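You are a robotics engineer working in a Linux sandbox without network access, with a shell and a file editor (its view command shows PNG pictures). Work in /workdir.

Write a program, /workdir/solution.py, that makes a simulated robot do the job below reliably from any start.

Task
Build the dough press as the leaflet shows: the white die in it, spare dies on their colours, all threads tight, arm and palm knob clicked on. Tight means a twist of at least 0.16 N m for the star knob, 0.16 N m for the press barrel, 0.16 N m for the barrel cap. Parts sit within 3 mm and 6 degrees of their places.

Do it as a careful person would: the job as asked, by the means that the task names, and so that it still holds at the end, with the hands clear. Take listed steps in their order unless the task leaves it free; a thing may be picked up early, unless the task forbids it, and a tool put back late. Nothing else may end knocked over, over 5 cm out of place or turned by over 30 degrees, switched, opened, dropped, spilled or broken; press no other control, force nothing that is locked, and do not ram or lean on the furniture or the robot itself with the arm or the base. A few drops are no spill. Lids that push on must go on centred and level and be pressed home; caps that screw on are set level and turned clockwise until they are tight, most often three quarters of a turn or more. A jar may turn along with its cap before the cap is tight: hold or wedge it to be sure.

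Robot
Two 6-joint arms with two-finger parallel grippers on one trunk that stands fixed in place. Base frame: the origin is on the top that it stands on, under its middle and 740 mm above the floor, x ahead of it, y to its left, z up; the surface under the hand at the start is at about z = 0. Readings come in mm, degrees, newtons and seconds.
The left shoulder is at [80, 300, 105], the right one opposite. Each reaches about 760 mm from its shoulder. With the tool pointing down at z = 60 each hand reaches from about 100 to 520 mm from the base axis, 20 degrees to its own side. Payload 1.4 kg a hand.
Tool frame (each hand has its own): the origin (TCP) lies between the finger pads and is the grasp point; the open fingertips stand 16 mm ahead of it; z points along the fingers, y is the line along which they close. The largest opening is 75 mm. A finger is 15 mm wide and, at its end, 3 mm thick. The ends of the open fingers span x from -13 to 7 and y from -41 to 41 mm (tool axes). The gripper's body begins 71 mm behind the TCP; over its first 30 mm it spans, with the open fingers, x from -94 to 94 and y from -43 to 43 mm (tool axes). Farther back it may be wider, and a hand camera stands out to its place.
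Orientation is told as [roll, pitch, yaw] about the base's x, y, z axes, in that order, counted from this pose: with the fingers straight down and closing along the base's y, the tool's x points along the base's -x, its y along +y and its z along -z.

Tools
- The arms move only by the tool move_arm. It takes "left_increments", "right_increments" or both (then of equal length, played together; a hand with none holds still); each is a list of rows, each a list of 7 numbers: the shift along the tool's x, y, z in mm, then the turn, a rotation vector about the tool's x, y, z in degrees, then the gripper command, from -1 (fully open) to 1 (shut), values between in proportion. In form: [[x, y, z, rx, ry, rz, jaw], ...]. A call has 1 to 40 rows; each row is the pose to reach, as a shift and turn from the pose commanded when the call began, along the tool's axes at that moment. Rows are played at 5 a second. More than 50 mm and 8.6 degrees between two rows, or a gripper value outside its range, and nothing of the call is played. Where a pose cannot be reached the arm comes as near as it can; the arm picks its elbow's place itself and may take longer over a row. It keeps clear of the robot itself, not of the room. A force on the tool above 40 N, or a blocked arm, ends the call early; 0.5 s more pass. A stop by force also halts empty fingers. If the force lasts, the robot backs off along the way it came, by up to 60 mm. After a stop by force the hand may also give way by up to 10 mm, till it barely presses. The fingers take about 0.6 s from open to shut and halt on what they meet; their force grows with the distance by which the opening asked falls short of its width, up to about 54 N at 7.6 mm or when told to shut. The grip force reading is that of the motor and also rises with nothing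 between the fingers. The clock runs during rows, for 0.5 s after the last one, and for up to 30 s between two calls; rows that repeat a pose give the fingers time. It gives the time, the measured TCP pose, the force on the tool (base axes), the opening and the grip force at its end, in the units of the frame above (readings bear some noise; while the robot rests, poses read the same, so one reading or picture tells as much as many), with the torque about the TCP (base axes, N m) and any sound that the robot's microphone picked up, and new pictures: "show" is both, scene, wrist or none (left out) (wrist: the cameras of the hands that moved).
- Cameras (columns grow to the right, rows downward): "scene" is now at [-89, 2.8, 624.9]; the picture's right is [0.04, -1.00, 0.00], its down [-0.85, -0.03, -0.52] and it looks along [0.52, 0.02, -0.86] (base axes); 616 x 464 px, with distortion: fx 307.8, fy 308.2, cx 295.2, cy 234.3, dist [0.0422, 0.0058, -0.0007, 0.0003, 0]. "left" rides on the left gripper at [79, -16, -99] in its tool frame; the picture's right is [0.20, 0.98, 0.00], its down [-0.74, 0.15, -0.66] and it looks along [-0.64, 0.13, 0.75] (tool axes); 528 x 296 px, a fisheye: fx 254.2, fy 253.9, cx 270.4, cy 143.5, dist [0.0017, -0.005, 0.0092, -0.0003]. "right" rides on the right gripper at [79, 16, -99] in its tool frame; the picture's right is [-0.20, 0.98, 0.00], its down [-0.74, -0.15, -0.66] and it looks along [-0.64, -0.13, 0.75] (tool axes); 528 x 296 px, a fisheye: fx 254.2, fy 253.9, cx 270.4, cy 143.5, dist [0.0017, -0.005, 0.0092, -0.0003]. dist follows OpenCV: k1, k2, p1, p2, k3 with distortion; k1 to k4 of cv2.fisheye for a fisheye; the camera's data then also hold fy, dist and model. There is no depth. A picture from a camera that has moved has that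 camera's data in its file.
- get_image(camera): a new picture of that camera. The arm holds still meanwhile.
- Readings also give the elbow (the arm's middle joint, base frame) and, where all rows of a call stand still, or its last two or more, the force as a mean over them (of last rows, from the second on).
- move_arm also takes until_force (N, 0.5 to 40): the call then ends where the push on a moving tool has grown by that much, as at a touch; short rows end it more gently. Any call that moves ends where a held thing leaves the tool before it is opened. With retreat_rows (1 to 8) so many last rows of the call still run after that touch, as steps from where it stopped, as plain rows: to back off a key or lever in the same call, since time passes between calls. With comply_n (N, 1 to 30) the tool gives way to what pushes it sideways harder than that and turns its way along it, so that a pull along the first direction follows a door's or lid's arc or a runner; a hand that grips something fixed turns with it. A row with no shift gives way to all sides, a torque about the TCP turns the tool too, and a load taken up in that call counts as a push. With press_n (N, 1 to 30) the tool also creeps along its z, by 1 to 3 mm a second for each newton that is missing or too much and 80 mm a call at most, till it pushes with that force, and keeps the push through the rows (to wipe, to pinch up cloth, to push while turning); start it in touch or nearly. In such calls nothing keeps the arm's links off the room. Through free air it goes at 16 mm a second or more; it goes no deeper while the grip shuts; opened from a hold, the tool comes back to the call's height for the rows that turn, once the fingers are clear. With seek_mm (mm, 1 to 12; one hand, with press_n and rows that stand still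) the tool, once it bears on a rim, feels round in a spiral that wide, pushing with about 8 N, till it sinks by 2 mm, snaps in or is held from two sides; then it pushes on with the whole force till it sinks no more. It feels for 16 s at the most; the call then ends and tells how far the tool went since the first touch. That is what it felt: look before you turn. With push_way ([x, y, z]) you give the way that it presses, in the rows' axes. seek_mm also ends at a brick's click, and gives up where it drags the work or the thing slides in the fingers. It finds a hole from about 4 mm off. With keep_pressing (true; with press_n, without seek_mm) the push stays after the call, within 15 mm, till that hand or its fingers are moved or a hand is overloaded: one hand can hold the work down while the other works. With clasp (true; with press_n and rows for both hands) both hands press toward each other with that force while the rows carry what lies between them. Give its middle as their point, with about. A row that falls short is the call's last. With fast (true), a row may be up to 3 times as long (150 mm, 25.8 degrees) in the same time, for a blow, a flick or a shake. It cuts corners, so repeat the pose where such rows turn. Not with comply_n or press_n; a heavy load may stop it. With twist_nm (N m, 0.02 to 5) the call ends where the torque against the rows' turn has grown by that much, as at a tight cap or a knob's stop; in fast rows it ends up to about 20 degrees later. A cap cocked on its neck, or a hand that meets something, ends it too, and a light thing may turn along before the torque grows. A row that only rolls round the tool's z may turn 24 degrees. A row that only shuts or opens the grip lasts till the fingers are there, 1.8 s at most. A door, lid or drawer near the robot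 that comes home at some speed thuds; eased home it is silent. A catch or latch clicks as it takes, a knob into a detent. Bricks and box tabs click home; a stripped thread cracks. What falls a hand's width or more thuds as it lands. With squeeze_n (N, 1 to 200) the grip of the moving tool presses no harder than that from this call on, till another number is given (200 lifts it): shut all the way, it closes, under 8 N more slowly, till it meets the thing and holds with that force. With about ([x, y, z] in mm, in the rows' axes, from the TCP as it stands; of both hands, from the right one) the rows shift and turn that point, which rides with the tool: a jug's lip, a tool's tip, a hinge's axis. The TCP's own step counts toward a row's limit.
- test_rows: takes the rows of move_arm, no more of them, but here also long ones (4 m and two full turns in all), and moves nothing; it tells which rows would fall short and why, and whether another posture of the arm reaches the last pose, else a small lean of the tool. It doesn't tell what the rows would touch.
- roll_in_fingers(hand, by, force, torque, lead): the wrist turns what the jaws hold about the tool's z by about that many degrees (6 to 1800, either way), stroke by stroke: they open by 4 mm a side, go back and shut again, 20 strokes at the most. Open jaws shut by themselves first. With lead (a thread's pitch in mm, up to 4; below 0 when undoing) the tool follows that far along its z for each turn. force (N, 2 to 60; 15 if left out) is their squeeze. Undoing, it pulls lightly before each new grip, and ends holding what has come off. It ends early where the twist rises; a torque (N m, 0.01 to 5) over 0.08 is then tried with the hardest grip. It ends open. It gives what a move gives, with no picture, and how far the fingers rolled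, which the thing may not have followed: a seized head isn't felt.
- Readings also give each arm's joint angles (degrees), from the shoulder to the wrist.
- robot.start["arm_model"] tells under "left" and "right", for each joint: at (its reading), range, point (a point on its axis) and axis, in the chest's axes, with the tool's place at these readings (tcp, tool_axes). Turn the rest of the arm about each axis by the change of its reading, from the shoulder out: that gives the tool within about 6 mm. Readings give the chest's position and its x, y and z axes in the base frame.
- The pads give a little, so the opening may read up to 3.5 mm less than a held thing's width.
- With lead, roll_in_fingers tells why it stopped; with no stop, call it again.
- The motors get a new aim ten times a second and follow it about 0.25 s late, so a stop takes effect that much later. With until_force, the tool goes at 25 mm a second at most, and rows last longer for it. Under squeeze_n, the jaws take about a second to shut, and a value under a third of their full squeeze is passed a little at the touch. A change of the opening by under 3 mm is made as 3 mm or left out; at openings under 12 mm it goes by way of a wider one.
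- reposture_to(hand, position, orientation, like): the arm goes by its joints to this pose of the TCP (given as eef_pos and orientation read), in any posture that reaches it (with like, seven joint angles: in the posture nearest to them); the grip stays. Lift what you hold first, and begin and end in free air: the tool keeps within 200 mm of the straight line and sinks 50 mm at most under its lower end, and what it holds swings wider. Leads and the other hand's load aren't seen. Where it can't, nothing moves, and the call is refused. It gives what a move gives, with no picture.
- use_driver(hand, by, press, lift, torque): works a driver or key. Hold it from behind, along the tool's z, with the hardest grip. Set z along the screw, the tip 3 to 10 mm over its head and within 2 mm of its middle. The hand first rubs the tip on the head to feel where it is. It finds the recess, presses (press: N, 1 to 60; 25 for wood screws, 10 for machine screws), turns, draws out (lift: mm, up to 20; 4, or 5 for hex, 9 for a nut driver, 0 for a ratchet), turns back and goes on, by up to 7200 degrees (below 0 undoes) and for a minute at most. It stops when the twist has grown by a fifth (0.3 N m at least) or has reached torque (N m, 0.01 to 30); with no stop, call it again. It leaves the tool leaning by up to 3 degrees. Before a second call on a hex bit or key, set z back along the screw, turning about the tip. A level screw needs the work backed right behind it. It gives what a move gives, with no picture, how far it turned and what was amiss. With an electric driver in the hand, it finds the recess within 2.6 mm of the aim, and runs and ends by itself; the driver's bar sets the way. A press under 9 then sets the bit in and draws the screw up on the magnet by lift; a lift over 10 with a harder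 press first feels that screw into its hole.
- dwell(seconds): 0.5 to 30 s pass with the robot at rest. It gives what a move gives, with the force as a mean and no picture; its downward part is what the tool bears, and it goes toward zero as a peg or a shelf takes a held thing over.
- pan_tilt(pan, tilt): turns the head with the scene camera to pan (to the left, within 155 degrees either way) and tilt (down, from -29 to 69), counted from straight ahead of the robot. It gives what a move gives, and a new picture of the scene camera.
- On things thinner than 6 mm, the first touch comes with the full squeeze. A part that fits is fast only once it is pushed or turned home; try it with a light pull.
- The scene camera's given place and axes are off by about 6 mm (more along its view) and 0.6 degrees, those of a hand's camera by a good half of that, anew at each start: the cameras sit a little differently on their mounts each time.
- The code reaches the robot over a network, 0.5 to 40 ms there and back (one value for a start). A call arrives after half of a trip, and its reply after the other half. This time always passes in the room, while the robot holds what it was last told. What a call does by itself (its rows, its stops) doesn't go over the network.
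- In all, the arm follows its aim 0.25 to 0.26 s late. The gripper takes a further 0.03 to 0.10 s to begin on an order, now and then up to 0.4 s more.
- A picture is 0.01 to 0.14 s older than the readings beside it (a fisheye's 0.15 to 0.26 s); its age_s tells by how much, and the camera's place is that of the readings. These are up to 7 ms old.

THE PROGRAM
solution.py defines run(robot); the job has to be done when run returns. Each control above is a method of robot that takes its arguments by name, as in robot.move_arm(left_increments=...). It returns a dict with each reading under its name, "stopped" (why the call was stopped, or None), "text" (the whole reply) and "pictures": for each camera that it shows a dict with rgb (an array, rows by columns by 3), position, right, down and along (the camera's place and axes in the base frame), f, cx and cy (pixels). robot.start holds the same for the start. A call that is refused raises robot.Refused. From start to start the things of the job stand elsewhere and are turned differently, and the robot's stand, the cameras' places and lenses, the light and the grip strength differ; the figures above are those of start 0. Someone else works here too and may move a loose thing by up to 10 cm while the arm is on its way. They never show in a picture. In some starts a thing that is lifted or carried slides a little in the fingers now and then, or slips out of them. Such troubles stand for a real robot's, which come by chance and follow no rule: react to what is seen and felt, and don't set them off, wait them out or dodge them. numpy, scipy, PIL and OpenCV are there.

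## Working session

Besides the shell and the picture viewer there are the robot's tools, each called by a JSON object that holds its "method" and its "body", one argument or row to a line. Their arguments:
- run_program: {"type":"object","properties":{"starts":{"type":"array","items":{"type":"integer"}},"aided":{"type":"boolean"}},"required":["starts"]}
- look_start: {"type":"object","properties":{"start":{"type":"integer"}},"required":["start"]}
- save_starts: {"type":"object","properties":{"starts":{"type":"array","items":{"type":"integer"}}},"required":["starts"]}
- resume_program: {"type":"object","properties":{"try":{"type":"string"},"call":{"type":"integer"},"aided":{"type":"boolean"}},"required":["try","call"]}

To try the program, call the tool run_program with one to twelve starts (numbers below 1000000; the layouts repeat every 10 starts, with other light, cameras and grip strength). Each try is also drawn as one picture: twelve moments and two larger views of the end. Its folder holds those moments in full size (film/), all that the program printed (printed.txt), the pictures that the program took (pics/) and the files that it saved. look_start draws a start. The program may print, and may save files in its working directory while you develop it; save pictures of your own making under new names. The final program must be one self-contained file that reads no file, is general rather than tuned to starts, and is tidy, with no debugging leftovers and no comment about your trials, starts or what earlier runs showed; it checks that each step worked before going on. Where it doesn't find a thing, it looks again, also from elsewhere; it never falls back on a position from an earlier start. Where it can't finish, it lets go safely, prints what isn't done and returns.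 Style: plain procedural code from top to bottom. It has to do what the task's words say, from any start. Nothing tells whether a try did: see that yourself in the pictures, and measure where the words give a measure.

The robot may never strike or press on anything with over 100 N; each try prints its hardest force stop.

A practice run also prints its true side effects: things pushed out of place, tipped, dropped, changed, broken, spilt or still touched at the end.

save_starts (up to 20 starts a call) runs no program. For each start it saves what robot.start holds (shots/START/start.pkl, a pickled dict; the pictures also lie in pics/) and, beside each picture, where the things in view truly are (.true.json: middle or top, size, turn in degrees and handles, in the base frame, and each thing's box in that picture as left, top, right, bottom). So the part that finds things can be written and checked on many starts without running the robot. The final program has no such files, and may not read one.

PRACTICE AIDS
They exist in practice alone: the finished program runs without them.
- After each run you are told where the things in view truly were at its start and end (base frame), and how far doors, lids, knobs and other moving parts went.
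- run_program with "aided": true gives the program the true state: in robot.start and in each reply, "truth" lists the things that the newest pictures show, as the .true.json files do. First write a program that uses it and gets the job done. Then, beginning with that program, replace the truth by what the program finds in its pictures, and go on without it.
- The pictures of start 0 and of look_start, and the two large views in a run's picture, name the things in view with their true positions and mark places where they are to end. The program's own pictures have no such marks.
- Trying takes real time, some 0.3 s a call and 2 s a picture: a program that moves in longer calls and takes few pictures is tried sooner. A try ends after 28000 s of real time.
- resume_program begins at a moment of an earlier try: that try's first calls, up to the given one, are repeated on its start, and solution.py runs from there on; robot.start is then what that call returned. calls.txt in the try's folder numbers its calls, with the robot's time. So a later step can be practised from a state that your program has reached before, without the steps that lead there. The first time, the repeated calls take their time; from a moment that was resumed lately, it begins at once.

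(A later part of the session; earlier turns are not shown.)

```bash
cd /workdir; cat src/50_room.py src/55_motion.py src/60_plan.py
```

```text
# ---------------------------------------------------------------- room for the arms

LINK_BALLS = {1: [(0, 0, z, 42) for z in (0, 55, 110, 165, 215, 264)],
              2: [(-60, 0, z, 40) for z in (30, 85, 140, 195, 245)] + [(-42, 0, 0, 48)],
              3: [(0, 0, 37, 40), (0, 0, 74, 40), (-38, 0, 40, 34), (-60, 0, 72, 42)]}
HAND_BALLS = [(-44, 0, -135, 36), (-44, 0, -105, 36), (-72, 0, -86, 22), (0, 25, -84, 19), (0, -25, -84, 19)]
HAND_BALLS += [(x, y, -86, 21) for x in (-58, -25) for y in (-70, -38, 38, 70)]
CAMERA_BALLS = [(79, -16, -101, 21), (45, -12, -116, 13), (15, -6, -130, 13)]
TIP = 17.0
FINGER_BALLS = [(4.7, 1.4, TIP - 2, 2), (-4.3, 1.4, TIP - 2, 2), (4, 2.2, 3, 3), (-11, 2, 3, 3), (3, 3.2, -10, 4.5),
                (-20, 2.5, -10, 4.5), (1, 7, -28, 8), (-30, 6, -28, 8), (-1, 14, -52, 14), (-26, 13, -52, 14), (-48, 10, -56, 13)]
POLE = [drum(50, 0, 50), drum(36, 0, 105, -12), hull([(x - z * 0.267, y, z) for x, y in corners(24, 24) for z in (0, 700)])]
PLATES = {hand: [prism(corners(36, 100, 60, 300 * s), 0, 6)] for hand, s in SIDE.items()}
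BASES = {hand: [drum(42, 0, 105, 60, 300 * s)] for hand, s in SIDE.items()}
TRUNK = {'solids': sum([*BASES.values(), *PLATES.values()], POLE), 'middle': np.zeros(3), 'size': 1000}
LINKS = sum(map(len, LINK_BALLS.values()))
BULK = LINKS + len(HAND_BALLS) + len(CAMERA_BALLS)
FAR, ARMS_APART = 60.0, 32.0
PARKED = np.array([0, -35, 95, 15, 90, 0.0])


def other_hand(hand):
    return 'left' if hand == 'right' else 'right'


def arm_balls(hand, q, opening, load=None):
    """Balls that cover an arm: their centres and radii. Those of the links come first, those of fingers and load last."""
    frames = link_frames(hand, q)
    fingers = np.array(FINGER_BALLS) + (0, opening / 2, 0, 0)
    tool = [HAND_BALLS, np.array(CAMERA_BALLS) * (1, SIDE[hand], 1, 1), fingers, fingers * (1, -1, 1, 1)]
    if load:
        points = edge_points(SHAPES[load[0]], shift(300, 0, 300))
        points = apply(load[1], points[::max(1, len(points) // 40)])
        tool.append(np.c_[points, np.zeros(len(points))])
    groups = {k: np.array(balls, float) for k, balls in {**LINK_BALLS, 6: np.vstack(tool)}.items()}
    return (np.concatenate([apply(frames[k], balls[:, :3]) for k, balls in groups.items()], -2),
            np.concatenate([balls[:, 3] for balls in groups.values()]))


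def load_of(hand):
    return next(((name, JOB['things'][name]['pose']) for name in known_things() if JOB['things'][name]['on'] == hand), None)


def room(hand, q, opening, load=None, skip=(), finger_worth=1.0, others=None):
    """The least gap between an arm at these true joint angles and all else; gaps at fingers and load may count for more.

    The other arm counts in the given postures, or else in its present one.
    """
    centres, radii = arm_balls(hand, q, opening, load)
    other = other_hand(hand)
    placed = apply(where(hand + ' foot'), centres)
    gaps = np.minimum(placed[..., 2], distance(POLE + PLATES[hand] + PLATES[other] + BASES[other], centres))
    gaps[..., 2:] = np.minimum(gaps[..., 2:], (JOB['walls'] - placed[..., 2:, :2]).min(-1))
    own = norm(centres[..., LINKS:, None, :] - centres[..., None, :4, :], axis=-1).min(-1) - radii[0]
    gaps[..., LINKS:] = np.minimum(gaps[..., LINKS:], np.minimum(own, distance(BASES[hand], centres[..., LINKS:, :])))
    for name in known_things():
        if name not in skip and JOB['things'][name]['on'] != hand:
            form, T = SHAPES[name], where(name)
            near = norm(placed - apply(T, form['middle'][None]), axis=-1) < form['size'] + radii + FAR
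            gaps[near] = np.minimum(gaps[near], distance(form['solids'], apply(inv(T), placed[near])))
    theirs, sizes = arm_balls(other, others or [posture(other)], JOB[other]['opening'])
    for centre, radius in zip(theirs.reshape(-1, 3), np.tile(sizes, len(theirs))):
        if radius > 7 and abs(centre[1] - np.clip(centre[1], centres[..., 1].min(), centres[..., 1].max())) < 170:
            gaps = np.minimum(gaps, norm(centres - centre, axis=-1) - radius - ARMS_APART)
    gaps = gaps - radii
    gaps[..., BULK:] *= finger_worth
    return np.minimum(gaps[..., 1:].min(-1), FAR)


def joints_for(hand, T):
    """The true joint angles that put the tool at a pose."""
    return inverse(hand, inv(where(hand + ' foot')) @ T @ inv(JOB['things'][hand]['pose']))


def slack(hand, q):
    """How far, in degrees, the motors are from their limits and the wrist from the first axis."""
    motors = q - (posture(hand) - JOB[hand]['motors'])
    pitches = np.radians(np.cumsum(motors[..., 1:4], -1))
    out = SHOULDER + (np.sin(pitches) * (UPPER_ARM, FOREARM, WRIST)).sum(-1) - FOREARM_RISE * np.cos(pitches[..., 1])
    return np.minimum(np.minimum(motors - LOWEST, HIGHEST - motors).min(-1), (out - 105) / 3)


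def find_way(hand, goal):
    """A smooth way in joint space that keeps clear of things, bent at random till it does."""
    start, load = posture(hand), load_of(hand)
    opening = JOB['reading'][hand + '_opening'] if load else JOB[hand]['opening']
    along = np.linspace(0, 1, int(np.clip(abs(goal - start).max() / 2.5, 8, 36)))[:, None]
    straight = start + along * (goal - start)
    bows = np.sin(np.pi * along * (1, 2, 3)) / (1, 2, 3)
    ends = room(hand, straight[[0, -1]], opening, load)
    strayed = np.minimum(along, 1 - along)[:, 0] * len(along) * 4
    wanted = np.minimum(32, np.where(along[:, 0] < 0.5, ends[0], ends[1]) + strayed)
    least = min(0, *slack(hand, straight[[0, -1]]))
    random = np.random.default_rng(len(along) + int(JOB['reading']['time']))
    best = np.zeros((3, 6))
    for k, scatter in enumerate((0, 6, 12, 20, 10, 5, 3, 25, 15, 8, 4)):
        tries = best + scatter * random.normal(size=(70 if k else 1, 3, 6)) * random.uniform(0.2, 1, (70 if k else 1, 1, 1))
        tries[0] = best
        ways = straight + bows @ tries
        gaps = room(hand, ways, opening, load)
        lack = np.maximum(wanted - gaps, 0) + 8 * np.maximum(least - slack(hand, ways), 0)
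        costs = (lack ** 2).mean(1) + 0.2 * lack.max(1) ** 2 + 0.25 * norm(np.diff(ways, axis=1), axis=2).sum(1)
        i = costs.argmin()
        best = tries[i]
        fair = (gaps[i] >= np.minimum(wanted - 3, 10)).all() and slack(hand, ways[i]).min() > least - 2
        if lack[i].max() < 4 and k in (0, 4, 5) or fair and k >= 6:
            return ways[i]
    raise RuntimeError('found no clear way for the %s arm' % hand)


# ---------------------------------------------------------------- moving the arms
# The joints are springs with friction: a command leads its joint by the friction's share, and by that of a wanted force.

LAG = np.array([0.4, 0.8, 0.95, 0.72, 0.72, 0.62])
STIFFNESS = np.radians([80, 80, 80, 10, 10, 10])
WEIGHTS = {'barrel': 2.3, 'barrel cap': 1.3, 'plunger': 0.8, 'press arm': 1.2, 'drip cup': 0.8}


def act(control, **arguments):
    """Calls a control of the robot and takes in its readings."""
    reply = getattr(JOB['robot'], control)(**arguments)
    if 'left_eef_pos' in reply:
        JOB['reading'] = reply
        for hand in SIDE:
            JOB[hand]['motors'] = inverse(hand, read_pose(hand))
    return reply


def anchor(hand):
    """Commands the pose that the tool has, so that the commanded pose is known again."""
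    arm, reading = JOB[hand], JOB['reading']
    arm['command'] = arm['motors']
    act('reposture_to', hand=hand, position=reading[hand + '_eef_pos'], orientation=reading[hand + '_orientation'])
    arm['adrift'] = False


def play(hand, commands, **options):
    """Plays joint commands as rows; raises if they were cut short or the hand lost its load."""
    arm = JOB[hand]
    for k in range(0, len(commands), 40):
        poses = forward(hand, [arm['command'], *commands[k:k + 40]])
        steps = untwist(inv(poses[:-1]) @ poses[1:])
        fast = bool(norm(steps[:, :3], axis=1).max() > 48 or norm(steps[:, 3:], axis=1).max() > 8)
        rows = np.c_[untwist(inv(poses[0]) @ poses[1:]), np.full(len(steps), 1 - arm['opening'] / 37.5)]
        reply = act('move_arm', **{hand + '_increments': rows.tolist()}, fast=fast, **options)
        arm['command'] = commands[k:k + 40][-1]
        halted = reply['stopped'] or 'out of reach' in reply['text'] and 'a pose was out of reach'
        if halted:
            arm['command'], arm['push'], arm['adrift'] = arm['motors'], np.zeros(6), True
        load = load_of(hand)
        if load and reply[hand + '_opening'] < arm['held width'] - 5:
            believe(load[0], where(load[0]), spread(30, 30))
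            raise RuntimeError('the %s slipped out of the fingers' % load[0])
        if halted and 'torque grew' in halted:
            break
        if halted:
            raise RuntimeError('the %s arm stopped: %s' % (hand, halted))
    return reply


def lead_for(hand, q, force):
    """The lead by which the joints bear the load's weight and push the load, or else the fingertips, with a force."""
    load = load_of(hand)
    at = apply(forward(hand, q) @ load[1], SHAPES[load[0]]['middle'][None])[0] if load else forward(hand, q)[:3, 3]
    force = np.add(force, (0, 0, WEIGHTS.get(load[0], 0.2) if load else 0))
    return joint_twists(hand, q)[0].T @ np.r_[force, np.radians(np.cross(at, force))] * 0.0573 / STIFFNESS


def steer(hand, way, rest=2, force=(0, 0, 0), **options):
    """Follows true joint angles, one for each row, with a lead against friction and for a force."""
    arm = JOB[hand]
    if arm['adrift']:
        anchor(hand)
    bend, before = posture(hand) - arm['motors'], arm['motors']
    lead = arm['sag'] + np.clip(arm['command'] - before - arm['push'] - arm['sag'], -2 * LAG, 2 * LAG)
    here, heading, commands = before, np.zeros(6), []
    for q in np.array(way) - bend:
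        moving = abs(q - here) > 0.05
        heading = np.where(moving, np.sign(q - here), heading)
        lead = np.where(moving & (heading * (lead - arm['sag']) < 0.6 * LAG), arm['sag'] + 0.9 * heading * LAG, lead)
        here = np.where(moving, q, here)
        commands.append(here + lead)
    push = lead_for(hand, way[-1], force)
    commands = commands + np.linspace(arm['push'], push, len(commands) + 1)[1:]
    arm['push'] = push
    reply = play(hand, [*commands] + [commands[-1]] * rest, **options)
    if rest > 1 and not np.any(force):
        surprise = np.clip(arm['command'] - arm['motors'] - push - heading * LAG - arm['sag'], -0.7, 0.7)
        arm['sag'] = np.clip(arm['sag'] + 0.45 * surprise * (heading * (arm['motors'] - before) > 0.5), -1.2, 1.2)
    return reply


def paced(hand, way, mm):
    """Cuts a way into rows of at most so many mm, easing in and out."""
    poses = forward(hand, way)
    steps = untwist(inv(poses[:-1]) @ poses[1:])
    lengths = np.max([norm(steps[:, :3], axis=1), 3 * norm(steps[:, 3:], axis=1), 4 * abs(np.diff(way, axis=0)[:, :5]).max(1)], 0)
    marks = np.r_[0, np.cumsum(lengths + 1e-6)]
    count = int(marks[-1] / mm + 0.6) + 1 + (marks[-1] > mm)
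    ramp = np.arange(1, count + 1)
    pace = np.minimum(1, np.minimum(ramp / 2, ramp[::-1] / 2.5))
    return np.stack([np.interp(np.cumsum(pace) / pace.sum() * marks[-1], marks, joint) for joint in np.transpose(way)], 1)


def travel(hand, goal, rest=2):
    steer(hand, paced(hand, find_way(hand, goal), 46 if load_of(hand) else 56), rest)


def glide(hand, T, mm=12, **options):
    """Moves the tool to a pose in a straight line."""
    start = where(hand)
    way = joints_for(hand, start @ twist(np.linspace(0, 1, 12)[:, None] * untwist(inv(start) @ T)))
    if slack(hand, way[-1]) < -4:
        raise RuntimeError('a pose is beyond the %s arm' % hand)
    return steer(hand, paced(hand, way, mm), **options)


def settle(hand, T, across, upright):
    """Corrects the tool's place, twice at most, till it is within these tolerances."""
    for _ in range(2):
        if norm((where(hand) - T)[:3, 3] / (across, across, upright)) < 1:
            break
        glide(hand, T, rest=1)


def relax(hand):
    """Lets the arm stop pushing."""
    arm = JOB[hand]
    rows = 1 + int(abs(arm['push']).sum() / 7)
    arm['push'] = lead_for(hand, posture(hand), 0)
    play(hand, np.linspace(arm['command'], arm['motors'] + arm['sag'] + arm['push'], rows + 1)[1:])


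def set_jaws(hand, opening, squeeze=200):
    if JOB[hand]['adrift']:
        anchor(hand)
    JOB[hand]['opening'] = float(opening)
    return play(hand, [JOB[hand]['command']], squeeze_n=squeeze)[hand + '_opening']


def park(hand):
    if abs(posture(hand) - PARKED).max() > 8:
        travel(hand, PARKED, 0)


# ---------------------------------------------------------------- choosing grips
# A grip is the tool's pose in the part's frame. Round parts may be taken from any side and set down in any turn.

def grips(heights, depth, tilts, width, headings=(0,), x=0.0, seating=0.0):
    """Grips whose pads meet the part at these heights, so far ahead of the TCP, with the tool tilted about its closing line."""
    return [{'pose': shift(x, 0, height) @ turn('z', heading) @ turn('y', -tilt) @ DOWN @ shift(z=-depth), 'depth': depth,
             'width': width, 'cost': (tilt / 25) ** 2, 'seating': seating}
            for height, tilt, heading in itertools.product(heights, tilts, headings)]


BARRED = 1000.0
ARM_RING = 90.0
MILD = (-40, -30, -20, -10, 0, 10, 20, 30, 40)
STEEP = MILD + (-75, -62, -50, 50, 62, 75)
GRIPS = {**dict.fromkeys([*POCKETS, 'white die'], grips([9], 12.5, MILD, 46) + grips([10], 11.5, MILD, 46, seating=2)),
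         'cleaning pin': grips([48], 5, STEEP, 13), 'drip cup': grips([22], 5, STEEP, 52),
         'press arm': grips([8], 11.5, MILD, 31.6, (0, 180))
         + grips([8], 11.5, MILD[::2], 66, np.add.outer((0, 180), (-50, -25, 0, 25, 50)).ravel(), ARM_RING, BARRED),
         'star knob': grips([14], 9.5, STEEP, 36), 'barrel': grips([45, 60], 2, STEEP + (88,), 53), 'plunger': grips([88], 4, STEEP, 9.8),
         'barrel cap': grips([10, 12], 10, STEEP, 60), 'palm knob': grips([23.5], 8, STEEP, 40)}

# Each part: what it goes on, its place there, the rims on its way (their height above that place, and how far the part
# must sink past them to count as in), and how it is made fast.
STEPS = {**{name: ('stand', shift(x, POCKET_ROW, POCKET_FLOOR), [(4, 1.3)], 'laid') for name, x in POCKETS.items()},
         'cleaning pin': ('stand', shift(*PIN_BLOCK, 17.5), [(20.5, 2.5)], 'laid'),
         'drip cup': ('stand', shift(*PRESS_AXIS, POCKET_FLOOR), [(4, 1.8)], 'laid'),
         'press arm': ('stand', shift(*POST, 95), [(25, 2.5), (10.3, 2.5)], 'clicked'),
         'star knob': ('stand', shift(*POST, 107), [(13, 2)], 'screwed'),
         'white die': ('press arm', shift(ARM_RING, 0, 14.8), [(4.9, 1.5)], 'laid'),
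         'barrel': ('press arm', shift(ARM_RING, 0, 12.4), [(14.4, 2.5), (7.3, 0.8)], 'screwed'),
         'plunger': ('barrel', shift(z=14.4), [(70.6, 2.5)], 'laid'),
         'barrel cap': ('barrel', shift(z=73), [(45, 2.5), (12, 2)], 'screwed'),
         'palm knob': ('plunger', shift(z=101), [(14, 2)], 'clicked')}


def column(name, key):
    return np.array([grip[key] for grip in GRIPS[name]])


def turns_of(name, step):
    """The turns about its axis that make no difference to a part."""
    return np.zeros(1) if name == 'press arm' else np.arange(0, 360.0, step)


def hover(name):
    """The height over its seat at which a part is clear of all rims; the cap's hole lies deep in its skirt."""
    return STEPS[name][2][0][0] + (26 if name == 'barrel cap' else 14)


def wide(name):
    return min(75, column(name, 'width').max() + 20)


def backed_off(name, grip):
    """The grip drawn back along the fingers till their tips are clear of the part."""
    points = apply(inv(grip), SHAPES[name]['edges'][::5, :3])
    ahead = np.where(abs(points[..., 0] + 10) < 45, points[..., 2], np.inf).min(-1)
    return grip @ shift(z=ahead - TIP - 16)


def whim(shape):
    """Random costs that grow with each failed try, so that the next one is made differently."""
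    return np.random.default_rng(JOB['tries']).uniform(0, 3 * JOB['tries'], shape)


def strain_of(hand, poses, opening, *skip):
    """What it costs to pass through tool poses, the first of them at the work; rows are choices.

    A hand that holds its part already may go a little nearer to the limits.
    """
    q = joints_for(hand, poses)
    spare, leeway = slack(hand, q).min(-1), 2.5 if load_of(hand) else 0
    costs = np.full(spare.shape, BARRED)
    able = spare > -leeway
    if able.any():
        q = q[able]
        gap = room(hand, q, opening, skip=skip, finger_worth=5, others=[PARKED]).min(-1)
        costs[able] = (BARRED * (gap < -3 * leeway) + (np.maximum(22 - gap, 0) / 7) ** 2 + (np.maximum(10 - spare[able], 0) / 5) ** 2
                       + (q[:, 0, 5] / 90) ** 2 + ((q[:, 0, 4] - 90) / 45) ** 2 + (np.maximum(60 - q[:, 0, 2], 0) / 25) ** 2)
    return costs


def handling_costs(hand, name, pose, grip, rise, sunk=0.0):
    """The cost of taking or leaving a part at these poses with these grips."""
    at = shift(z=sunk) @ pose @ grip
    away = shift(z=sunk) @ pose @ backed_off(name, grip)
    return strain_of(hand, np.stack([at, (at + away) / 2, away, shift(z=rise) @ at], -3), wide(name), name)


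def cloth_risk(name, tool):
    """By how much the napkin is too near to the fingertips or to what lies between them."""
    tips = np.array([(x, y * wide(name) / 2, TIP) for x in (-6, 6) for y in (-1, -0.7, 0, 0.7, 1)])
    return np.maximum(16 - napkin_gap(apply(tool, tips)).min(-1), 0)


def taking_costs(hand, name, pose):
    """For each grip and each side of the part."""
    grip = turn('z', turns_of(name, 15)) @ column(name, 'pose')[:, None]
    return handling_costs(hand, name, pose, grip, 30) + column(name, 'cost')[:, None] + cloth_risk(name, pose @ grip) / 2


def seat_of(name):
    parent, seat = STEPS[name][:2]
    return where(parent) @ seat


def seating_costs(hand, name, grip):
    """For each of these grips and each turn of the part on its seat; a thread needs room to be turned clockwise."""
    fastening = STEPS[name][3]
    seats = seat_of(name) @ turn('z', turns_of(name, 10))
    costs = handling_costs(hand, name, seats, grip[:, None], hover(name), 2.5 if fastening == 'laid' else 0.5)
    if fastening == 'screwed':
        turning = strain_of(hand, (seats @ grip[:, None])[:, :, None], wide(name), name)
        stroke = np.cumprod([np.roll(turning, k, 1) < 12 for k in range(1, 10)], 0).sum(0)
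        costs = costs + 0.5 * (9 - stroke) + BARRED * (stroke < 4)
    return costs


def free_places(name, lying=False):
    """Level places where a part can stand or lie for a while, the roomiest first."""
    x, y = np.mgrid[40:570:6.0, -350:510:6.0]
    height, edge = support(x, y)
    points = np.stack([x, y, height + 6], -1)
    gaps = np.min([clearance(points, name), distance(TRUNK['solids'], points) - 30, napkin_gap(points) - 20,
                   norm(points - middle_of('holder'), axis=-1) - 22, np.where(edge < 7, 0, FAR)], 0)
    middles = np.mgrid[15:len(x) - 15:2, 15:len(x.T) - 15:2].reshape(2, -1)
    places, rests = [], resting_poses(name)[::2]
    for rest in rests[(lean(rests) > 45) == lying]:
        footprint = apply(rest, edge_points(SHAPES[name], shift(100, 0, -3000) @ rest))[:, :2]
        least = gaps[tuple(middles[:, :, None] + np.unique(np.round(footprint / 6).astype(int), axis=0).T[:, None])].min(1)
        merit = np.where(least > 16, least - 0.05 * abs(y[tuple(middles)] - where('stand')[1, 3] + 100), -BARRED)
        for _ in range(4 if lying else 14):
            if merit.max() > -BARRED:
                i, j = middles[:, merit.argmax()]
                merit[norm(middles.T - (i, j), axis=1) < 9] = -BARRED
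                places.append(shift(x[i, j], y[i, j], height[i, j]) @ rest)
    return places


def plan(name):
    """The hand and grip with which to take a part, and the place to set it down if it has to be taken anew (else None)."""
    pose, sides = where(name), turns_of(name, 15)
    taking = {hand: taking_costs(hand, name, pose) + whim((len(GRIPS[name]), 1)) + whim(len(sides)) for hand in SIDE}
    seating = {hand: seating_costs(hand, name, column(name, 'pose')).min(1) + column(name, 'cost') + column(name, 'seating')
               for hand in SIDE}
    choices = [(taking[hand].min(1) + seating[hand], hand, None) for hand in SIDE]
    for lying, fair in ((False, 10), (True, BARRED)):
        for place in free_places(name, lying) if min(costs.min() for costs, _, _ in choices) > fair else []:
            there = {hand: taking_costs(hand, name, place).min(1) for hand in SIDE}
            onward = min((there[hand] + seating[hand]).min() for hand in SIDE)
            detour = 8 + 0.005 * norm((place - pose)[:2, 3])
            choices += [(taking[hand].min(1) + there[hand] + onward + detour, hand, place) for hand in SIDE]
    costs, hand, place = min(choices, key=lambda choice: choice[0].min())
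    if costs.min() >= BARRED:
        raise RuntimeError('found no grip for the %s' % name)
    grip = GRIPS[name][costs.argmin()]
    return hand, {**grip, 'pose': turn('z', sides[taking[hand][costs.argmin()].argmin()]) @ grip['pose']}, place
```

```bash
cd /workdir; cat src/70_handle.py src/80_run.py
```

```text
# ---------------------------------------------------------------- taking and leaving parts

def hand_over(name, to, cov):
    """From now on the thing goes with another."""
    T, _, known = relative(name, to)
    believe(name, T, known + cov, to)


def aim(name, pose):
    """The tool pose that brings a held part to a pose."""
    return pose @ inv(JOB['things'][name]['pose'])


def grasp(name, hand, grip):
    """Closes a hand on a part; tells whether the part was where it was thought to be."""
    park(other_hand(hand))
    JOB[hand]['opening'] = 75.0
    doubt(name, spread(1.5, 1))
    ready = backed_off(name, grip['pose'])
    for _ in range(3):
        travel(hand, joints_for(hand, where(name) @ ready), 3)
        picture = look(hand)
        if not spot(name, picture):
            JOB['not at'].setdefault(name, []).append(middle_of(name)[:2])
            lose(name)
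            scan(picture, [name])
            return False
        if norm((where(name) @ ready - where(hand))[:3, 3]) < 9:
            break
    JOB[hand]['opening'] = wide(name)
    glide(hand, where(name) @ ready @ shift(z=12), rest=1)
    for short in (4.5, 0):
        glide(hand, where(name) @ grip['pose'] @ shift(z=-short))
    settle(hand, where(name) @ grip['pose'], 1.8, 1.4)
    width = set_jaws(hand, 0)
    if not -5 < width - grip['width'] < 3:
        doubt(name, SLID)
        raise RuntimeError('missed the %s' % name)
    JOB[hand].update({'held width': width, 'grip': grip['pose']})
    off = untwist(relative(name, hand)[0] @ grip['pose']) * (1, 0, 1, 0, 1, 0)
    carry = adjoint(grip['pose'] @ shift(z=grip['depth']))
    believe(name, twist(off) @ inv(grip['pose']), carry @ spread((1.5, 0.3, 1.5), (0.6, 2.5, 1.5)) @ carry.T, hand)
    return True


def let_go(name, hand, on, cov):
    grip = inv(JOB['things'][name]['pose'])
    hand_over(name, on, cov)
    set_jaws(hand, wide(name))
    glide(hand, where(name) @ backed_off(name, grip), rest=3)


def study(name, cameras):
    """Looks at a part and at what it is to go on; tells whether the part is seen."""
    doubt(name, spread(0.3, 0.3))
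    press_seen, part_seen = [], []
    for camera in cameras:
        picture = look(camera)
        press_seen.append(spot('stand', picture, (0, NUDGED)))
        for other in ('press arm', 'barrel', 'plunger'):
            if other in JOB['done']:
                press_seen.append(spot(other, picture))
        part_seen.append(spot(name, picture, (0, SLID)))
    if False in press_seen and True not in press_seen:
        raise RuntimeError('the stand is not where it was')
    return any(part_seen)


def offset(name):
    """A part's place over its seat."""
    return (inv(seat_of(name)) @ where(name))[:3, 3]


def set_down(name, hand, place):
    grip = inv(JOB['things'][name]['pose'])
    places = place @ turn('z', turns_of(name, 10))
    place = places[handling_costs(hand, name, places, grip, 30).argmin()]
    travel(hand, joints_for(hand, aim(name, shift(z=25) @ place)), 3)
    spot(name, look(hand))
    glide(hand, aim(name, shift(z=5) @ place), rest=0)
    glide(hand, aim(name, shift(z=-2.5) @ place), 3)
    landed = shift(*(where(name) - place)[:2, 3]) @ place
    let_go(name, hand, None, spread(1, 1))
    believe(name, landed, resting_doubt(name, landed))


def over_seat(name, heading, height, aside=(0, 0, 0)):
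    return aim(name, shift(*aside) @ seat_of(name) @ turn('z', heading) @ shift(z=height))


RASTER = [(0, 0)] + [(out, across * (-1) ** k) for k, (out, across) in enumerate(
    [(0, 1.5), (0, 1.5), (0.7, 1.5), (0.7, 2), (-0.7, 2), (-0.7, 2), (-1.4, 2), (-1.4, 2.5), (0, 2.5), (1.4, 2.5), (1.4, 2.5),
     (2.1, 2.5), (2.1, 3), (0.7, 3), (-0.7, 3), (-2.1, 3), (-2.1, 3), (-2.8, 3), (0, 3), (2.8, 3)])]


def feel_in(name, hand, heading, rim, sink):
    """Lowers the part past a rim; if it bears on it, slides it lightly to and fro till it sinks.

    A die needs only to be centred: the fingertips may bear on the rim, and it drops in when it is let go.
    """
    if offset(name)[2] > rim + 4:
        glide(hand, over_seat(name, heading, rim + 3), 8, rest=3)
        study(name, SIDE)
    settle(hand, over_seat(name, heading, rim + 2), 0.6, 1.5)
    glide(hand, over_seat(name, heading, rim - 4.5), 2, rest=3, force=(0, 0, -0.3))
    outward = unit((seat_of(name) - shift(60, 300 * SIDE[hand]))[:3, 3] * (1, 1, 0))
    drag = 0.8
    for k, (out, across) in enumerate(RASTER):
        study(name, SIDE if k % 4 == 0 else [other_hand(hand)])
        if offset(name)[2] < rim - sink or SHAPES[name] is DIE and k > 2 and norm(offset(name)[:2]) < 1:
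            return
        aside = out * outward + across * np.cross([0, 0, 1], outward)
        way = unit((seat_of(name)[:3, 3] + aside - where(name)[:3, 3]) * (1, 1, 0))
        glide(hand, over_seat(name, heading, offset(name)[2] - 2, aside), 2, rest=3, force=drag * way - (0, 0, 1))
        drag = np.clip(drag + 0.15 * (seat_of(name)[:3, 3] + aside - where(name)[:3, 3]) @ way, 0, 3)
    raise RuntimeError('the %s does not go in' % name)


def press(hand, force, rest=2):
    return glide(hand, shift(z=-0.5 * np.sign(force)) @ where(hand), rest=rest, force=(0, 0, -force))


def holder_of(name):
    return JOB['things'][name]['on'] if JOB['things'][name]['on'] in SIDE else None


def bring(name):
    """Takes a part, by way of the table if need be, into a hand that can seat it."""
    folds = 0
    for _ in range(8):
        if holder_of(name):
            return holder_of(name)
        seek(name)
        hand, grip, place = plan(name)
        if folds < 2 and cloth_risk(name, where(name) @ grip['pose']) > 0:
            folds += 1
            fold_napkin(middle_of(name)[:2])
            continue
        if name == 'barrel' and lean(where(name)) > 45:
            park(other_hand(hand))
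            watch(hand, middle_of(name), [name], near=220)
            find_anew([name], look(hand))
            hand, grip, place = plan(name)
        if grasp(name, hand, grip):
            glide(hand, shift(z=30) @ where(hand), rest=0)
            if place is not None:
                set_down(name, hand, place)
    raise RuntimeError('could not get a good grip on the %s' % name)


def observe(name, hand, height):
    """Has the other hand watch a part's seat; tells whether the part is seen."""
    lowered = shift(z=-offset(name)[2]) @ where(hand)
    postures = list(joints_for(hand, np.array([where(hand), lowered, lowered @ shift(z=-40)])))
    placed = watch(other_hand(hand), seat_of(name)[:3, 3] + (0, 0, height), [name, STEPS[name][0]], hand + ' camera', others=postures)
    return study(name, [hand, other_hand(hand) if placed else 'scene'])


def line_up(name, hand):
    """Brings the held part over its seat; returns the turn in which it is to go on."""
    costs = seating_costs(hand, name, inv(JOB['things'][name]['pose'])[None])[0]
    if costs.min() >= BARRED:
        put_aside(hand)
        raise RuntimeError('the %s cannot be seated with this grip' % name)
    heading = turns_of(name, 10)[np.argmin(costs + whim(len(costs)))]
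    travel(hand, joints_for(hand, over_seat(name, heading, hover(name))), 3)
    observe(name, hand, np.mean(STEPS[name][2], 0)[0])
    return heading


def put_aside(hand):
    """Sets down what a hand holds, at a free place."""
    name, held = load_of(hand)
    places = free_places(name) + free_places(name, True)
    costs = [handling_costs(hand, name, place @ turn('z', turns_of(name, 10)), inv(held), 30).min() + lean(place) / 3
             for place in places]
    if not places or min(costs) >= BARRED:
        raise RuntimeError('found no place for the %s' % name)
    set_down(name, hand, places[np.argmin(costs)])


def lay_in(name, hand, heading):
    glide(hand, over_seat(name, heading, -1.5), 8)
    let_go(name, hand, STEPS[name][0], spread(1.5, 1.5))


def click_on(name, hand, heading):
    glide(hand, over_seat(name, heading, max(0, offset(name)[2] - 5)), 3, rest=0)
    for force in (5, 10, 16, 22, 28, 34):
        if 'heard' in press(hand, force)['text']:
            break
    relax(hand)
    let_go(name, hand, STEPS[name][0], spread(1.5, 1.5))
    doubt('stand', NUDGED / 4)


PITCHES = {'star knob': 1.25, 'barrel': 2.0, 'barrel cap': 2.0}
FIRM = 0.5


def swing(name, hand, grip, headings, heights, pace=56, **options):
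    """Turns the tool about the seat's axis, from one heading and height to another."""
    poses = seat_of(name) @ turn('z', np.linspace(*headings, 30)) @ shift(z=np.linspace(*heights, 30)) @ grip
    return steer(hand, paced(hand, joints_for(hand, poses), pace), **options)


def stroke_ends(name, hand, grip, heading):
    """The headings between which the hand can turn the part."""
    ends = []
    for way in (1, -1):
        headings = heading + way * np.arange(0, 220, 5.0)
        poses = seat_of(name) @ turn('z', headings) @ shift(z=[[0], [8]]) @ grip
        costs = strain_of(hand, poses[..., None, :, :], wide(name), name).max(0)
        ends.append(headings[max(0, np.cumprod(costs < 15).sum() - 1)])
    return ends


def screw_on(name, hand, heading):
    """Turns the part in strokes till the twist rises, and then makes sure that it is tight."""
    parent, seat = STEPS[name][:2]
    press(hand, 2)
    press(hand, 4, 3)
    study(name, SIDE)
    park(other_hand(hand))
    grip, height = inv(JOB['things'][name]['pose']), offset(name)[2]
    believe(name, seat @ shift(z=height), spread((0.4, 0.4, 2), 0.7), parent)
    first, last = stroke_ends(name, hand, JOB[hand]['grip'], heading)
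    start, torque, to_go = heading, 0, 1.5 * 360 * max(height, 4) / PITCHES[name]
    for stroke in itertools.count():
        set_jaws(hand, 0, 22)
        lower = max(0, height - PITCHES[name] * (start - last) / 360)
        reply = swing(name, hand, grip, (start, last), (height, lower), 22, rest=1, force=(0, 0, -(stroke < 2)), twist_nm=0.3)
        held = inv(seat_of(name)) @ where(hand) @ inv(grip)
        end = last + (angle(held[1, 0], held[0, 0]) - last + 90) % 360 - 90
        height, to_go = np.interp(end, (last, start), (lower, height)), to_go - max(start - end, 40)
        if reply['stopped'] or reply[hand + '_wrist_torque'][2] > 0.25:
            set_jaws(hand, 0)
            for _ in range(6):
                reply = swing(name, hand, grip, (end, end - 1.5), (height, height))
                end, torque = end - 1.5, reply[hand + '_wrist_torque'][2]
                if torque > FIRM:
                    break
            relax(hand)
        set_jaws(hand, wide(name))
        if torque > FIRM or to_go < 0:
            break
        start, grip = first, JOB[hand]['grip']
        swing(name, hand, grip, (end, start), (height, height))
        settle(hand, seat_of(name) @ turn('z', start) @ shift(z=height) @ grip, 2, 1.5)
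        relax(hand)
    swing(name, hand, grip, (end, heading), (height, height), rest=0)
    glide(hand, seat_of(name) @ turn('z', heading) @ shift(z=height) @ backed_off(name, grip), rest=3)
    JOB['things'][name]['pose'] = seat @ shift(z=height)
    doubt('stand', NUDGED / 4)
    if torque < FIRM:
        raise RuntimeError('the %s does not get tight' % name)
    observe(name, hand, SHAPES[name]['middle'][2] / 2)


FASTEN = {'laid': lay_in, 'clicked': click_on, 'screwed': screw_on}


# ---------------------------------------------------------------- the job

def engaged(name):
    """Whether a part is past the last rim on its way, and only has to be made fast."""
    parent, _, rims, fastening = STEPS[name]
    return fastening != 'laid' and JOB['things'][name]['on'] == parent and norm(offset(name)[:2]) < 3 and offset(name)[2] < rims[-1][0] - 1


def take_hold_again(name):
    """Grips a part on its seat; returns the hand and the part's turn."""
    costs = {hand: seating_costs(hand, name, column(name, 'pose')) + (2 * column(name, 'cost') + column(name, 'seating'))[:, None]
             for hand in SIDE}
    hand = min(SIDE, key=lambda hand: costs[hand].min())
    style, k = np.unravel_index(costs[hand].argmin(), costs[hand].shape)
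    heading = turns_of(name, 10)[k]
    JOB['things'][name]['pose'] = STEPS[name][1] @ turn('z', heading) @ shift(z=offset(name)[2])
    if costs[hand].min() >= BARRED or not grasp(name, hand, GRIPS[name][style]):
        raise RuntimeError('cannot take hold of the %s again' % name)
    return hand, heading


def seated(name):
    T, allowed = inv(seat_of(name)) @ where(name), 2.4 + 0.3 * JOB['tries']
    return max(norm(T[:2, 3]), abs(T[2, 3]), lean(T) / 1.4) < allowed


def check_seat(name, hand):
    """Makes sure that a part that was let go sits in its place; in doubt it is looked at from elsewhere."""
    parent, seat = STEPS[name][:2]
    seen = study(name, SIDE)
    if not seen or not seated(name):
        doubt(name, spread(1, 2))
        watch(hand, middle_of(name), [name, parent], other_hand(hand) + ' camera')
        if not study(name, [hand, other_hand(hand), 'scene']):
            find_anew([name], look('scene'))
    if not seated(name):
        raise RuntimeError('the %s is not in its place' % name)
    T = inv(seat_of(name)) @ where(name)
    believe(name, seat @ turn('z', angle(T[1, 0], T[0, 0])), spread(0.4, (0.4, 0.4, 0.7)), parent)


def fit_part(name):
    _, _, rims, fastening = STEPS[name]
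    if engaged(name):
        hand, heading = take_hold_again(name)
    else:
        hand = bring(name)
        heading = line_up(name, hand)
        for rim, sink in rims:
            feel_in(name, hand, heading, rim, sink)
    FASTEN[fastening](name, hand, heading)
    check_seat(name, hand)
    JOB['done'].append(name)


def withdraw(hand):
    """Gets a hand clear of the work: a held part goes straight up, empty fingers open and go straight back."""
    load = load_of(hand)
    if abs(posture(hand) - PARKED).max() < 8:
        return
    if JOB[hand]['adrift']:
        anchor(hand)
    relax(hand)
    if load:
        over = offset(load[0])
        glide(hand, shift(z=max(10, hover(load[0]) - over[2]) if norm(over[:2]) < 15 else 10) @ where(hand))
    else:
        set_jaws(hand, min(75, JOB['reading'][hand + '_opening'] + 18))
        if room(hand, posture(hand), JOB[hand]['opening']) < 20:
            glide(hand, where(hand) @ shift(z=-45))
    park(hand)


def attempt(action, *arguments):
    """Carries out an action; tells whether it went well."""
    try:
        action(*arguments)
    except (RuntimeError, JOB['robot'].Refused) as trouble:
        print('trouble:', trouble)
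        return False
    return True


def persist(action, *arguments):
    """Tries an action several times, with the hands withdrawn and the table looked over in between."""
    for tries in range(5):
        JOB['tries'] = tries
        if attempt(action, *arguments):
            JOB['tries'] = 0
            return True
        for hand in 2 * sorted(SIDE, key=lambda hand: bool(load_of(hand))):
            attempt(withdraw, hand)
            forget_bends(hand, 0.07)
        attempt(survey)
        for hand in SIDE:
            if load_of(hand) and tries:
                attempt(put_aside, hand)
    return False


def run(robot):
    JOB.update(robot=robot, reading=robot.start)
    start_belief()
    for hand in SIDE:
        spot(hand, take_in(hand, robot.start['pictures'][hand]))
    picture = take_in('scene', robot.start['pictures']['scene'])
    for names in (FIXTURES[:1], FIXTURES):
        scan(picture, names)
    going = persist(survey) and all(persist(calibrate, hand) for hand in ('right', 'left'))
    for _ in range(len(STEPS) + 5):
        review(look('scene'))
        to_do = [name for name in STEPS if name not in JOB['done']]
        if not going or not to_do:
            break
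        going = persist(fit_part, to_do[0])
    for hand in SIDE:
        if load_of(hand):
            attempt(put_aside, hand)
        attempt(park, hand)
    print('not done: ' + ', '.join(to_do) if to_do else 'the dough press is built')
```

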